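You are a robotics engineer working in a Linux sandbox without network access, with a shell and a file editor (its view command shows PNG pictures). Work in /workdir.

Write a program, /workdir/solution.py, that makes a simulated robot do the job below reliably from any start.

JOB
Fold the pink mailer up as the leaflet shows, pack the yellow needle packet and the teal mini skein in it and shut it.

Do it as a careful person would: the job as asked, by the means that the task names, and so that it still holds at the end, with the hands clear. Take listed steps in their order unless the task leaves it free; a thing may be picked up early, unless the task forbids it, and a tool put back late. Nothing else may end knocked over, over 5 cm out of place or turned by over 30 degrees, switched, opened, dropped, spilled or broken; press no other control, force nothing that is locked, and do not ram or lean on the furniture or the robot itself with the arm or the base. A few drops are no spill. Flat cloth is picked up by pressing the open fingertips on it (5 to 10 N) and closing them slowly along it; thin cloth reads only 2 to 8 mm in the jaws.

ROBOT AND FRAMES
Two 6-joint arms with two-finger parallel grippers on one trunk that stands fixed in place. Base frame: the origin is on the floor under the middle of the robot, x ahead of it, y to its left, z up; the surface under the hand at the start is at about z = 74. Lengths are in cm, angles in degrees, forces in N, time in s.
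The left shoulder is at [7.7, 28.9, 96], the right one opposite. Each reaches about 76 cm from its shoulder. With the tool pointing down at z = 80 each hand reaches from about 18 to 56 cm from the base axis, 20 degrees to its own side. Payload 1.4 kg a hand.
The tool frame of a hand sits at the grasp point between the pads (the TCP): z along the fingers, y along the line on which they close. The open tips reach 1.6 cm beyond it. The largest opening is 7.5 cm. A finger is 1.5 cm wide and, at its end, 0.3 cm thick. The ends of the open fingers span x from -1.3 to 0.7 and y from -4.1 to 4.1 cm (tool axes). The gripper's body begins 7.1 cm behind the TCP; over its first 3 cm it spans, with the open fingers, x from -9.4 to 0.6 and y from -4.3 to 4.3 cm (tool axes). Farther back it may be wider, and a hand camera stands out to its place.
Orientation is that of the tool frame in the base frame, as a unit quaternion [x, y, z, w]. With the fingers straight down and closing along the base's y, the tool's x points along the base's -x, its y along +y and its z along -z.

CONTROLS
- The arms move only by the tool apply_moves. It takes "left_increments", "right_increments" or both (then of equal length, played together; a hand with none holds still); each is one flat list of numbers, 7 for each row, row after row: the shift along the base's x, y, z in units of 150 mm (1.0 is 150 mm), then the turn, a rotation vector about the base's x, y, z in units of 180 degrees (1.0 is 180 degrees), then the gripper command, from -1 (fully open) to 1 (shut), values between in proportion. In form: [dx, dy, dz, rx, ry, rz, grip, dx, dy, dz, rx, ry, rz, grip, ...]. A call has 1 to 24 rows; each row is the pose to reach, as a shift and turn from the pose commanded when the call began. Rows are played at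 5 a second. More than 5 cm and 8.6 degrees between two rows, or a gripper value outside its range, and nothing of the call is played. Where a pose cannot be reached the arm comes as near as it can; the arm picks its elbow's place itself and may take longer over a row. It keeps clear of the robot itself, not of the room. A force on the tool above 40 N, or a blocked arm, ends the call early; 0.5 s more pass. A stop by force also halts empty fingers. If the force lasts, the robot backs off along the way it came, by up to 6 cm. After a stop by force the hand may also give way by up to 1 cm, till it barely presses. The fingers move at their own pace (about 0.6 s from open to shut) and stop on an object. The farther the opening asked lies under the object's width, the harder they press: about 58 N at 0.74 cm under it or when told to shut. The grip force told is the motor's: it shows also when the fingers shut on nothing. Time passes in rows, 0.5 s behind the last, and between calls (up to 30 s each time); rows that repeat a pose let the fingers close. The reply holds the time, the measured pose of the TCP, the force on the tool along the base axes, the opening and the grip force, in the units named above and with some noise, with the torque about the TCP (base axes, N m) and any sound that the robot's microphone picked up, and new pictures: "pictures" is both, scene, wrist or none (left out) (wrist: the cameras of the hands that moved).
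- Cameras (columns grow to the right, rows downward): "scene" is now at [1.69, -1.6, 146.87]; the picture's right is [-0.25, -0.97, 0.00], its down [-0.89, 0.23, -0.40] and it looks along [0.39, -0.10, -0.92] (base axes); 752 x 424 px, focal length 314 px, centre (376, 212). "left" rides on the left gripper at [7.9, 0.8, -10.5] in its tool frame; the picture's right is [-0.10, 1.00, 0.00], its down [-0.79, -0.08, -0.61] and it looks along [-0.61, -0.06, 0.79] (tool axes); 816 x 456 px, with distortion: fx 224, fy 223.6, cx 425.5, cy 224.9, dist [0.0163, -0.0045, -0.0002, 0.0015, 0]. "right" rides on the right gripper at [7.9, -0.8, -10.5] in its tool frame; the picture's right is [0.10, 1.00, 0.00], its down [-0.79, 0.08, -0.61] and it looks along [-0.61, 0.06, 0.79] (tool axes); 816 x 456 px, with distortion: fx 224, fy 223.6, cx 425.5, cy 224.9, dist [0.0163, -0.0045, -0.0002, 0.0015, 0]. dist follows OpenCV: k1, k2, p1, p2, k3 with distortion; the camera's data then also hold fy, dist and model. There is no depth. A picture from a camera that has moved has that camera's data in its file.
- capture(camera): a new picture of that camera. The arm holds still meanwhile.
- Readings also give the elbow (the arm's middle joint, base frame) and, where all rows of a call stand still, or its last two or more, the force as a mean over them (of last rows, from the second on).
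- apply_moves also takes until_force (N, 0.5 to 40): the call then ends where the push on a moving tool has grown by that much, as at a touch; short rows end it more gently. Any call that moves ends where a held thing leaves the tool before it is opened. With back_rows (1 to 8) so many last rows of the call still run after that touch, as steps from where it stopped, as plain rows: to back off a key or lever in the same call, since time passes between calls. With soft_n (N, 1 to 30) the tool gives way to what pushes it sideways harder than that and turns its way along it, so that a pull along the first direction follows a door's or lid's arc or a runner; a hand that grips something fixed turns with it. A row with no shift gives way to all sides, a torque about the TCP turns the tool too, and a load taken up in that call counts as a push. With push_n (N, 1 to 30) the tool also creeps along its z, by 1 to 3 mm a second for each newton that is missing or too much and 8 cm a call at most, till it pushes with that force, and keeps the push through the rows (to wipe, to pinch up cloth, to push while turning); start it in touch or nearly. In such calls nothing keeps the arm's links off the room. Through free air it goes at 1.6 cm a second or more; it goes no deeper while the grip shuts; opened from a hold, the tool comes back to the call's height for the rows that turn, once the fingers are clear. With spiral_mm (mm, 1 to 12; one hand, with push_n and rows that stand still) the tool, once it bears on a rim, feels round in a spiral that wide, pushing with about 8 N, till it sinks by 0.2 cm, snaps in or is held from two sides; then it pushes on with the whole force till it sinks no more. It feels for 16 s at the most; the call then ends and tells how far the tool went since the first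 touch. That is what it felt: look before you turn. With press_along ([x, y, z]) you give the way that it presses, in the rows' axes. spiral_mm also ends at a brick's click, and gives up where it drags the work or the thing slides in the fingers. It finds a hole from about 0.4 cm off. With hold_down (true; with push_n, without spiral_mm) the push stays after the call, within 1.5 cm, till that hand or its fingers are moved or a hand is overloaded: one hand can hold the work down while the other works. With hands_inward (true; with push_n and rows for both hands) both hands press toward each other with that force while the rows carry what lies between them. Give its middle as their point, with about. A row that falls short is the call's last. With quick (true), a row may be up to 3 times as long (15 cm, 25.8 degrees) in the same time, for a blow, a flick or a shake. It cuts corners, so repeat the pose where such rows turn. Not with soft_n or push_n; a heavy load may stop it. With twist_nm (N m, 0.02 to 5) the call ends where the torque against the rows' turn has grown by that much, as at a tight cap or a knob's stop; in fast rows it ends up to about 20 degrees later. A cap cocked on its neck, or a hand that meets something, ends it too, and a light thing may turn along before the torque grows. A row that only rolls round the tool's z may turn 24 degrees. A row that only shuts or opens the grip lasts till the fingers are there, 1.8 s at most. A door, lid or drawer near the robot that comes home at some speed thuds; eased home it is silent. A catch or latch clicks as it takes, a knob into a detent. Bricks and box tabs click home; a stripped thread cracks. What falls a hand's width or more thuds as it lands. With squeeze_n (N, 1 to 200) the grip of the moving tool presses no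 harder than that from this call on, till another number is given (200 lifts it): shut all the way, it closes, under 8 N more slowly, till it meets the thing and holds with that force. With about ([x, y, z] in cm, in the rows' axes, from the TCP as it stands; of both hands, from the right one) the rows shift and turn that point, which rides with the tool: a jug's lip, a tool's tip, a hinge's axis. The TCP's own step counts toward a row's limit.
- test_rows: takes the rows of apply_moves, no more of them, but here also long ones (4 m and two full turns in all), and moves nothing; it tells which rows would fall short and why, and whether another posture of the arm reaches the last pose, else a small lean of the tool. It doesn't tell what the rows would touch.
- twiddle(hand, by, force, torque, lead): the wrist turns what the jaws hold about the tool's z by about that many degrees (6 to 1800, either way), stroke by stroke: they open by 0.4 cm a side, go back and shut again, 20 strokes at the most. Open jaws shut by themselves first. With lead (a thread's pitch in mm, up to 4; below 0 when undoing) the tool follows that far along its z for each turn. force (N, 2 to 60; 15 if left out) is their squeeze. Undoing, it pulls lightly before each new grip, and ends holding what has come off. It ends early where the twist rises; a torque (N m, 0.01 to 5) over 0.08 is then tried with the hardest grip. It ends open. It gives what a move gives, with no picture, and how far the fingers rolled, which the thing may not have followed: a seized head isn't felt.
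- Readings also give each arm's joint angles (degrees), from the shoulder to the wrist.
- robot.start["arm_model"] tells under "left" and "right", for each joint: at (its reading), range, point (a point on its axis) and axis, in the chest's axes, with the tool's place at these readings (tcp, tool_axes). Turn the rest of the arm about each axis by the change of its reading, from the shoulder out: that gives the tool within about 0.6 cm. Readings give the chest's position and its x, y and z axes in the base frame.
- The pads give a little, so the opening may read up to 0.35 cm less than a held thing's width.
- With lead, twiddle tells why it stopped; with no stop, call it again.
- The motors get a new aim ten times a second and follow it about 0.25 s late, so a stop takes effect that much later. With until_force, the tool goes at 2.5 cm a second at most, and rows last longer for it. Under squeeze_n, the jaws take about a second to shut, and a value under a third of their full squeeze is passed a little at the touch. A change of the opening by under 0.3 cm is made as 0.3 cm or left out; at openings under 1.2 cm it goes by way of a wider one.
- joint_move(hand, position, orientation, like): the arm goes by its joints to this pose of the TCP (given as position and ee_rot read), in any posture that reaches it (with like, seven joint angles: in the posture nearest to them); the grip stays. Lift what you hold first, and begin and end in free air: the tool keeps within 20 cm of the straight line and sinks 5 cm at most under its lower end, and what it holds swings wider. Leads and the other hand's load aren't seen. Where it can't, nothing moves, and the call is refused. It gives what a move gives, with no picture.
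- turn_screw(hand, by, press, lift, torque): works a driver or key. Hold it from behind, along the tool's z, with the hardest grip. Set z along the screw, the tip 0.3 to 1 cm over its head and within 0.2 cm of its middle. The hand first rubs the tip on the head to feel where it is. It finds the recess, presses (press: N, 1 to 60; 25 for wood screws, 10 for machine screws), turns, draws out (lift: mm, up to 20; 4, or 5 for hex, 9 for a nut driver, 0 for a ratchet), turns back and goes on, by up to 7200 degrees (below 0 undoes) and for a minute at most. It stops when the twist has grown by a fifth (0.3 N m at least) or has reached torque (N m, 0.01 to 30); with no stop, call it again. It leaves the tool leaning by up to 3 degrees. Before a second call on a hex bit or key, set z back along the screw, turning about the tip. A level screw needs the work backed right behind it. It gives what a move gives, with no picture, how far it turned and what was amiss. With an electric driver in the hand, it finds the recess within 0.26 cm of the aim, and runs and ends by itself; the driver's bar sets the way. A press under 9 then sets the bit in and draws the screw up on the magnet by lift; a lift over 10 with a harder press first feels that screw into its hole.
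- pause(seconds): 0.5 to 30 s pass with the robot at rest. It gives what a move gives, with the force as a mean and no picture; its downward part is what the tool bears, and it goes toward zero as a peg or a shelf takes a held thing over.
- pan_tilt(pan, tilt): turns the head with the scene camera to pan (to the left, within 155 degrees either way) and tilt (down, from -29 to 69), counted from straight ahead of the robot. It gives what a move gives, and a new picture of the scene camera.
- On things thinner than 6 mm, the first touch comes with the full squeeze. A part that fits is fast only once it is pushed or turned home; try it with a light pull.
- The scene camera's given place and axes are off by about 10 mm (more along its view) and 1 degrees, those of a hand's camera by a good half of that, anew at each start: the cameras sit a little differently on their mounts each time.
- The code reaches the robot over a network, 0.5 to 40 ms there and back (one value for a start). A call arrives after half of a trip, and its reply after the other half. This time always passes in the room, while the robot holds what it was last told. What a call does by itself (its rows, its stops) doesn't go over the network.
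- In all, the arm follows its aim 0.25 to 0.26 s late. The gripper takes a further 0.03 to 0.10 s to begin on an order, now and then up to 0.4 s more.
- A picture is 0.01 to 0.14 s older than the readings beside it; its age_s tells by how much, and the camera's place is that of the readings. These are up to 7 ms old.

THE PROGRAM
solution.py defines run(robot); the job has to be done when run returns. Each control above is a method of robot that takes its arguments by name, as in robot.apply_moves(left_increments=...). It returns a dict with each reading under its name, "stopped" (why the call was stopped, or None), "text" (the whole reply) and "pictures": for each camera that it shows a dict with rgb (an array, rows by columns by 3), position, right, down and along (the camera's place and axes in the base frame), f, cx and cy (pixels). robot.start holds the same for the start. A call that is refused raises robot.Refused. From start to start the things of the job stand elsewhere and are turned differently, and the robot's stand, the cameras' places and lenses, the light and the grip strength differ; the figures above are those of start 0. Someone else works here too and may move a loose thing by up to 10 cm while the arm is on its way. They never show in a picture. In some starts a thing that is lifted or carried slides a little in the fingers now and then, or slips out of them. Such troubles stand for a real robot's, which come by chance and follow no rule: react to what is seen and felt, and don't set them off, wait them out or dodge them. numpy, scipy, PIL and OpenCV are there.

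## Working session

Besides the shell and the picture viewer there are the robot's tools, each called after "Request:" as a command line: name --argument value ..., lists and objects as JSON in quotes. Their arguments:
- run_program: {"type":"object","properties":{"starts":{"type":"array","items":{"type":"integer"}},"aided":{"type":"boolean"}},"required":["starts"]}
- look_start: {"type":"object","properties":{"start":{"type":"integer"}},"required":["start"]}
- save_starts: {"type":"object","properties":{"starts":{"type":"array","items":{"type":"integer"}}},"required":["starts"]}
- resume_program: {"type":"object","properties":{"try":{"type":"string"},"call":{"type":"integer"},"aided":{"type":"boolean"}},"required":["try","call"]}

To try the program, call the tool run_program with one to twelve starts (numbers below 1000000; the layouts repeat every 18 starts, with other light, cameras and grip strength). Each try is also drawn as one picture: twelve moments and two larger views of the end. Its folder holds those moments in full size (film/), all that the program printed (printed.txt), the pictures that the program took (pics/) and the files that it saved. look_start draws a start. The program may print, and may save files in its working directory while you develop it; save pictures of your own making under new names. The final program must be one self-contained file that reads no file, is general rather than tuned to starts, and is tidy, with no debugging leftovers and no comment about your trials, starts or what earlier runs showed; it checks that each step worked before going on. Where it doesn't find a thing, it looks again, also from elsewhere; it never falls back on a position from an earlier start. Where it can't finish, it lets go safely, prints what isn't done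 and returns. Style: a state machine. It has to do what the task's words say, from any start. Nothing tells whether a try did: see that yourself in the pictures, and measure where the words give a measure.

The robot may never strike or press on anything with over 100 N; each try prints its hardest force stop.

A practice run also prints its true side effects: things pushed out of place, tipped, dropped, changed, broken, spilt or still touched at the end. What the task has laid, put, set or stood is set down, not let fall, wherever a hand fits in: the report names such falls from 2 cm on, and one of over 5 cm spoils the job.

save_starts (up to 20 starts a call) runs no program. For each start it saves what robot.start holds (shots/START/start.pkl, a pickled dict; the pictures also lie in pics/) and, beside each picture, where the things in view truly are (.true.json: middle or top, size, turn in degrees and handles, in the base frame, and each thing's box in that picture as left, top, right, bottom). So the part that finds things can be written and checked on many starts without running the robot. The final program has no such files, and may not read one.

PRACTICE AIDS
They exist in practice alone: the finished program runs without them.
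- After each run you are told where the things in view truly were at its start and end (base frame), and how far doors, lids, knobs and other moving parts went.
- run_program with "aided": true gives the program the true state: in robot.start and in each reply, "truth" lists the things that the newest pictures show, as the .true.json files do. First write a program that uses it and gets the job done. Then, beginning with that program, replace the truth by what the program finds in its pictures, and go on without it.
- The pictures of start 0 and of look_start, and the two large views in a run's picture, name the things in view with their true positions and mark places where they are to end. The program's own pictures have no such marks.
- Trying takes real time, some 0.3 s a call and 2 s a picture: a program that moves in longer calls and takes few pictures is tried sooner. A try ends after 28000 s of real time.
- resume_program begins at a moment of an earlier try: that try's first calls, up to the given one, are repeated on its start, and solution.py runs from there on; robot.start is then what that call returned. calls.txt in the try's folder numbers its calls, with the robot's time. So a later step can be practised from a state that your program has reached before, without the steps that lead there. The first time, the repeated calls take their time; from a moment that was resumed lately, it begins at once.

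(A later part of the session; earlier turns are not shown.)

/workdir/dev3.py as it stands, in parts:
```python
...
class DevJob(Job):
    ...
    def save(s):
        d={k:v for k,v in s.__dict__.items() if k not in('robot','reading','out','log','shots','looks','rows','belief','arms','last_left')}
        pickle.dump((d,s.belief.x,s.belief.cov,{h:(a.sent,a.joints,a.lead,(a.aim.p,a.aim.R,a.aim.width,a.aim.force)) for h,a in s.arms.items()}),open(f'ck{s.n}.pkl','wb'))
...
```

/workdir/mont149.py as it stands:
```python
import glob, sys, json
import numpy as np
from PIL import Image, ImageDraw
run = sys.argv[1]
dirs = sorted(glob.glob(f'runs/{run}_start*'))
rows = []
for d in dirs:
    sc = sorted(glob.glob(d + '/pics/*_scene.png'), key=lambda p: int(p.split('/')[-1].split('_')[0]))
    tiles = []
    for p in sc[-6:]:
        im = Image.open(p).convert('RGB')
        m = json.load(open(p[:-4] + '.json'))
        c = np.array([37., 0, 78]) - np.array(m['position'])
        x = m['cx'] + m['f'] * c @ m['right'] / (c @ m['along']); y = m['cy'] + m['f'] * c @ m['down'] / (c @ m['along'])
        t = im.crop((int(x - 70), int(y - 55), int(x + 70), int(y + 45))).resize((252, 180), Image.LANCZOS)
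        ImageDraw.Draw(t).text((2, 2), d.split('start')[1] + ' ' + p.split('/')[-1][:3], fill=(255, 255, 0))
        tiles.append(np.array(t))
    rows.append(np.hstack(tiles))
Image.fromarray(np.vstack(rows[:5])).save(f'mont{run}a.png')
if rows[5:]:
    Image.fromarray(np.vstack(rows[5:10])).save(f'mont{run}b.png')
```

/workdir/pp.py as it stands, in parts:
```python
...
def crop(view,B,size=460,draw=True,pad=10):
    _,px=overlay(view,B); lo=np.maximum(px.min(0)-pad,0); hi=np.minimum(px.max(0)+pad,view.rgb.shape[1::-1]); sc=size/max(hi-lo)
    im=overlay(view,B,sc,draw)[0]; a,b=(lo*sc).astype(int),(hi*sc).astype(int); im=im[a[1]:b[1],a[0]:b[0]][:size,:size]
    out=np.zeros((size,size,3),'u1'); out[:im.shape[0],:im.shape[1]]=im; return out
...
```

```bash
cd /workdir; python3 mont149.py 151; for s in 131 135 136; do echo $s; ls runs/151_start$s/pics | grep png | sed 's/.png//; s/_scene/s/; s/_right/r/; s/_left/l/' | tr '\n' ' '; echo; done
```

```text
131
000l 000r 000s 002s 003s 009l 013l 017l 020l 024l 028l 033r 037r 040r 044r 048r 052r 058s 059l 060r 064r 072s 073l 074r 077l 091s 092l 093r 096r 106s 107l 108r 111r 143s 144l 145r 148r 163s 164l 165r 169r 201s 202l 203r 229s 230l 231r 255s 256l 257r 267s 268l 269r 272r 285s 286l 287r 294r 324s 325l 326r 329l 341s 342l 343r 346r 352l 383s 384l 385r 388l 395r 408s 409l 410r 413r 424s 425l 426r 429l 435r 447s 448l 449r 452r 458l 471s 472l 473r 476r 481s 490s 491l 492r 495l 500s 509s 510l 511r 514r 517l 518s 522l 523s 527l 528s 540s 541l 542r 
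135
000l 000r 000s 002s 003s 009l 013l 017l 020l 024l 028l 033r 037r 040r 044r 048r 052r 058s 059l 060r 063r 077s 078l 079r 082r 092s 093l 094r 097r 107s 108l 109r 112r 144s 145l 146r 149r 164s 165l 166r 170r 172r 205s 206l 207r 234s 235l 236r 261s 262l 263r 273s 274l 275r 278r 280r 292s 293l 294r 301r 335s 336l 337r 340l 353s 354l 355r 358r 364l 393s 394l 395r 398l 405r 418s 419l 420r 423l 429r 441s 442l 443r 446r 452l 465s 466l 467r 470r 475s 484s 485l 486r 489l 494s 503s 504l 505r 508r 510r 513l 514s 521s 522l 523r 526r 529l 530s 534l 535s 539l 540s 552s 553l 554r 
136
000l 000r 000s 002s 003s 009l 013l 017l 020l 024l 028l 033r 037r 040r 044r 048r 052r 058s 059l 060r 064r 078s 079l 080r 084l 097s 098l 099r 102r 112s 113l 114r 117r 127s 128l 129r 132r 163s 164l 165r 168r 182s 183l 184r 188r 221s 222l 223r 250s 251l 252r 277s 278l 279r 289s 290l 291r 294r 306s 307l 308r 316r 352s 353l 354r 357l 370s 371l 372r 375r 382l 413s 414l 415r 418l 425r 438s 439l 440r 443l 449r 461s 462l 463r 466r 472l 485s 486l 487r 490r 498s 499l 500r 503r 508s 517s 518l 519r 522l 527s 536s 537l 538r 541r 544l 545s 549l 550s 553l 554s 565s 566l 567r 
```

View /workdir/mont151a.png

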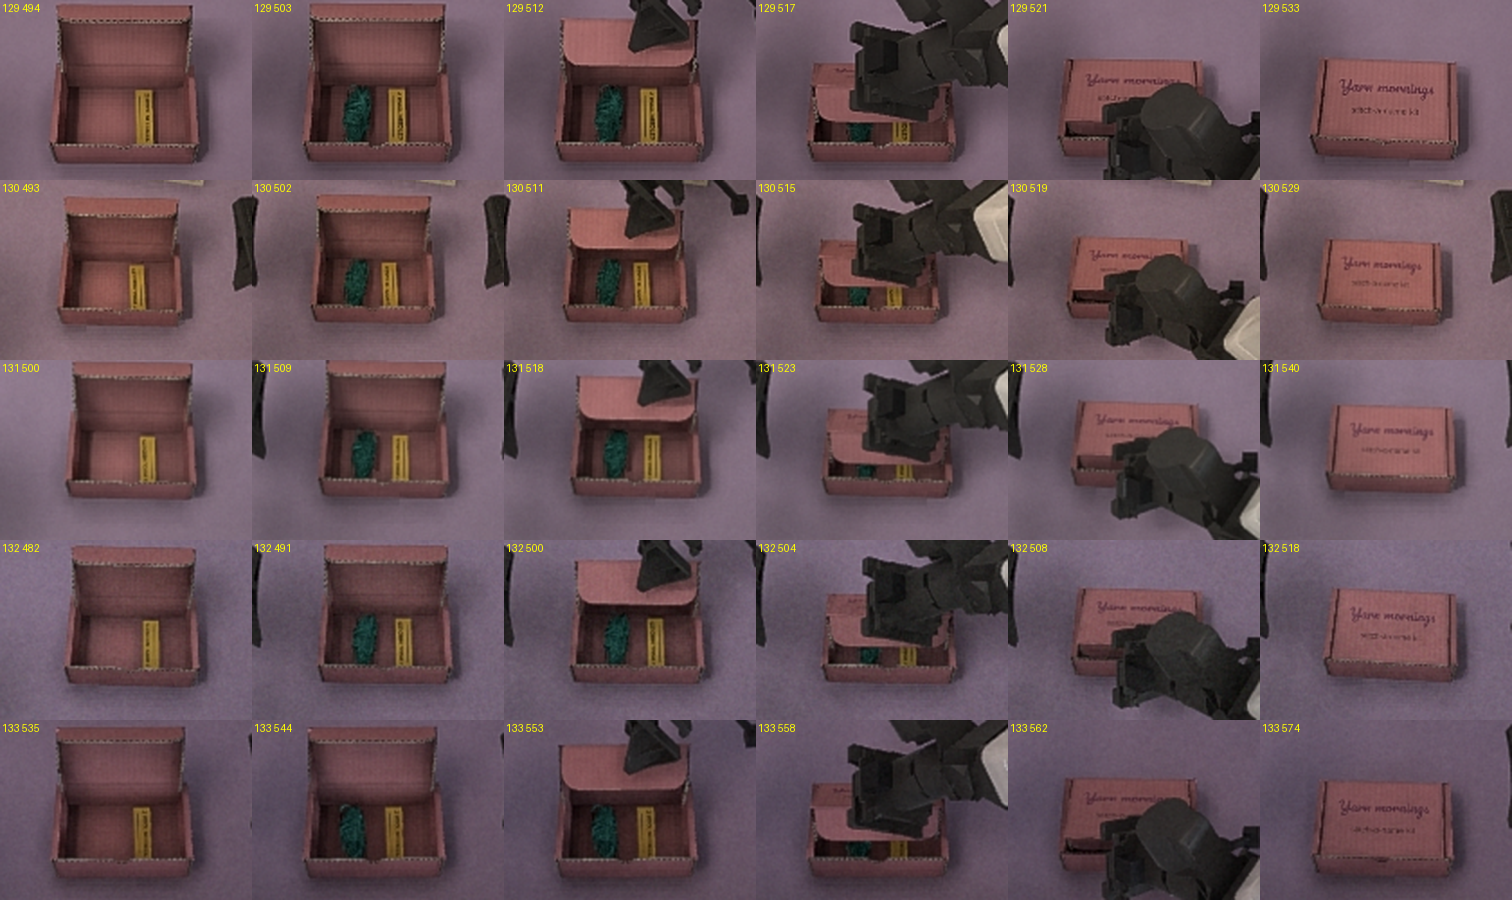

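View /workdir/mont151b.png

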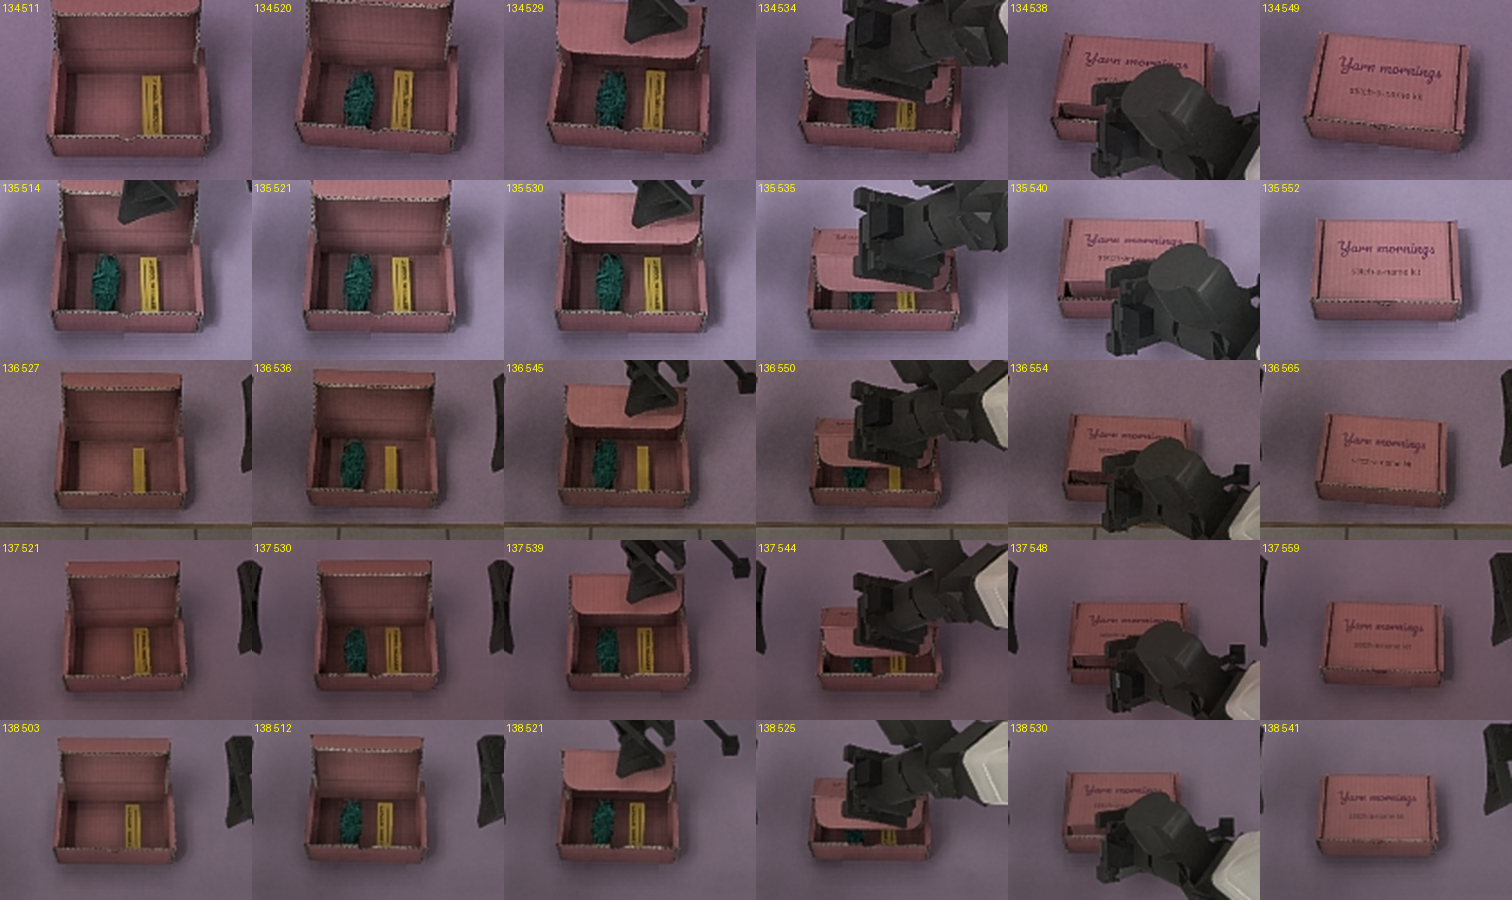

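```bash
cd /workdir && python3 - <<'EOF'
from PIL import Image, ImageDraw
import numpy as np
L=[('136','485_scene'),('136','490_right'),('136','498_scene'),('136','503_right'),('136','064_right'),('136','078_scene'),('131','058_scene'),('131','064_right'),('131','072_scene')]
T=[]
for s,n in L:
    im=Image.open(f'runs/151_start{s}/pics/{n}.png').convert('RGB'); w,h=im.size
    im=im.crop((w*.2,0,w*.8,h*.8)).resize((540,400),Image.LANCZOS)
    im=Image.fromarray(np.clip(np.array(im)*1.4,0,255).astype('u1'))
    ImageDraw.Draw(im).text((3,3),s+' '+n,fill=(255,255,0)); T.append(np.array(im))
Image.fromarray(np.vstack([np.hstack(T[i:i+3]) for i in (0,3,6)])).save('m136.png')
EOF
```

```text
(no output)
```

View /workdir/m136.png

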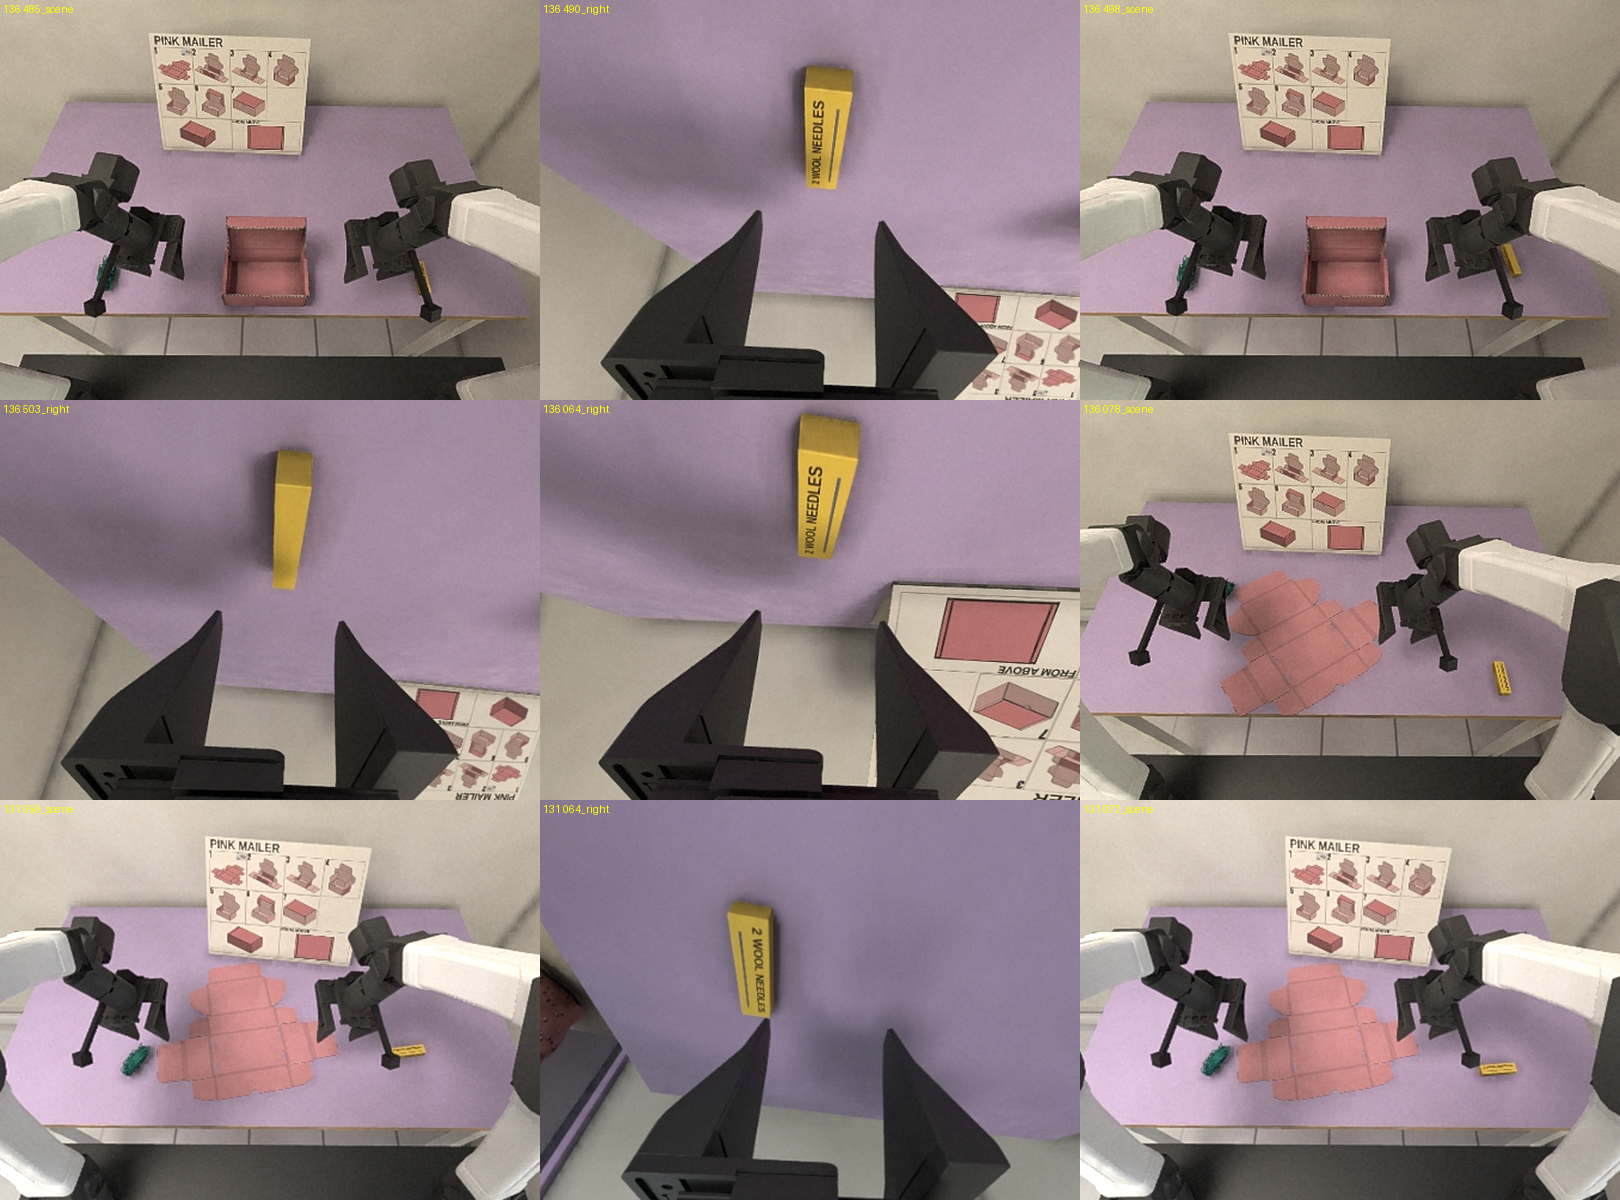

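```bash
cd /workdir && cmp solution.py runs/151_start138/solution.py && echo "solution.py is the tested file" && awk 'length>120' solution.py | wc -l && grep -n "^import\|^from" solution.py; grep -n -i "truth\|pickle\|CFG\|imwrite\|\.save(" solution.py
```

```text
solution.py is the tested file
0
6:import collections
7:import copy
8:import functools
9:import itertools
10:import re
12:import cv2
13:import numpy as np
14:from scipy.spatial.transform import Rotation as Rot
```

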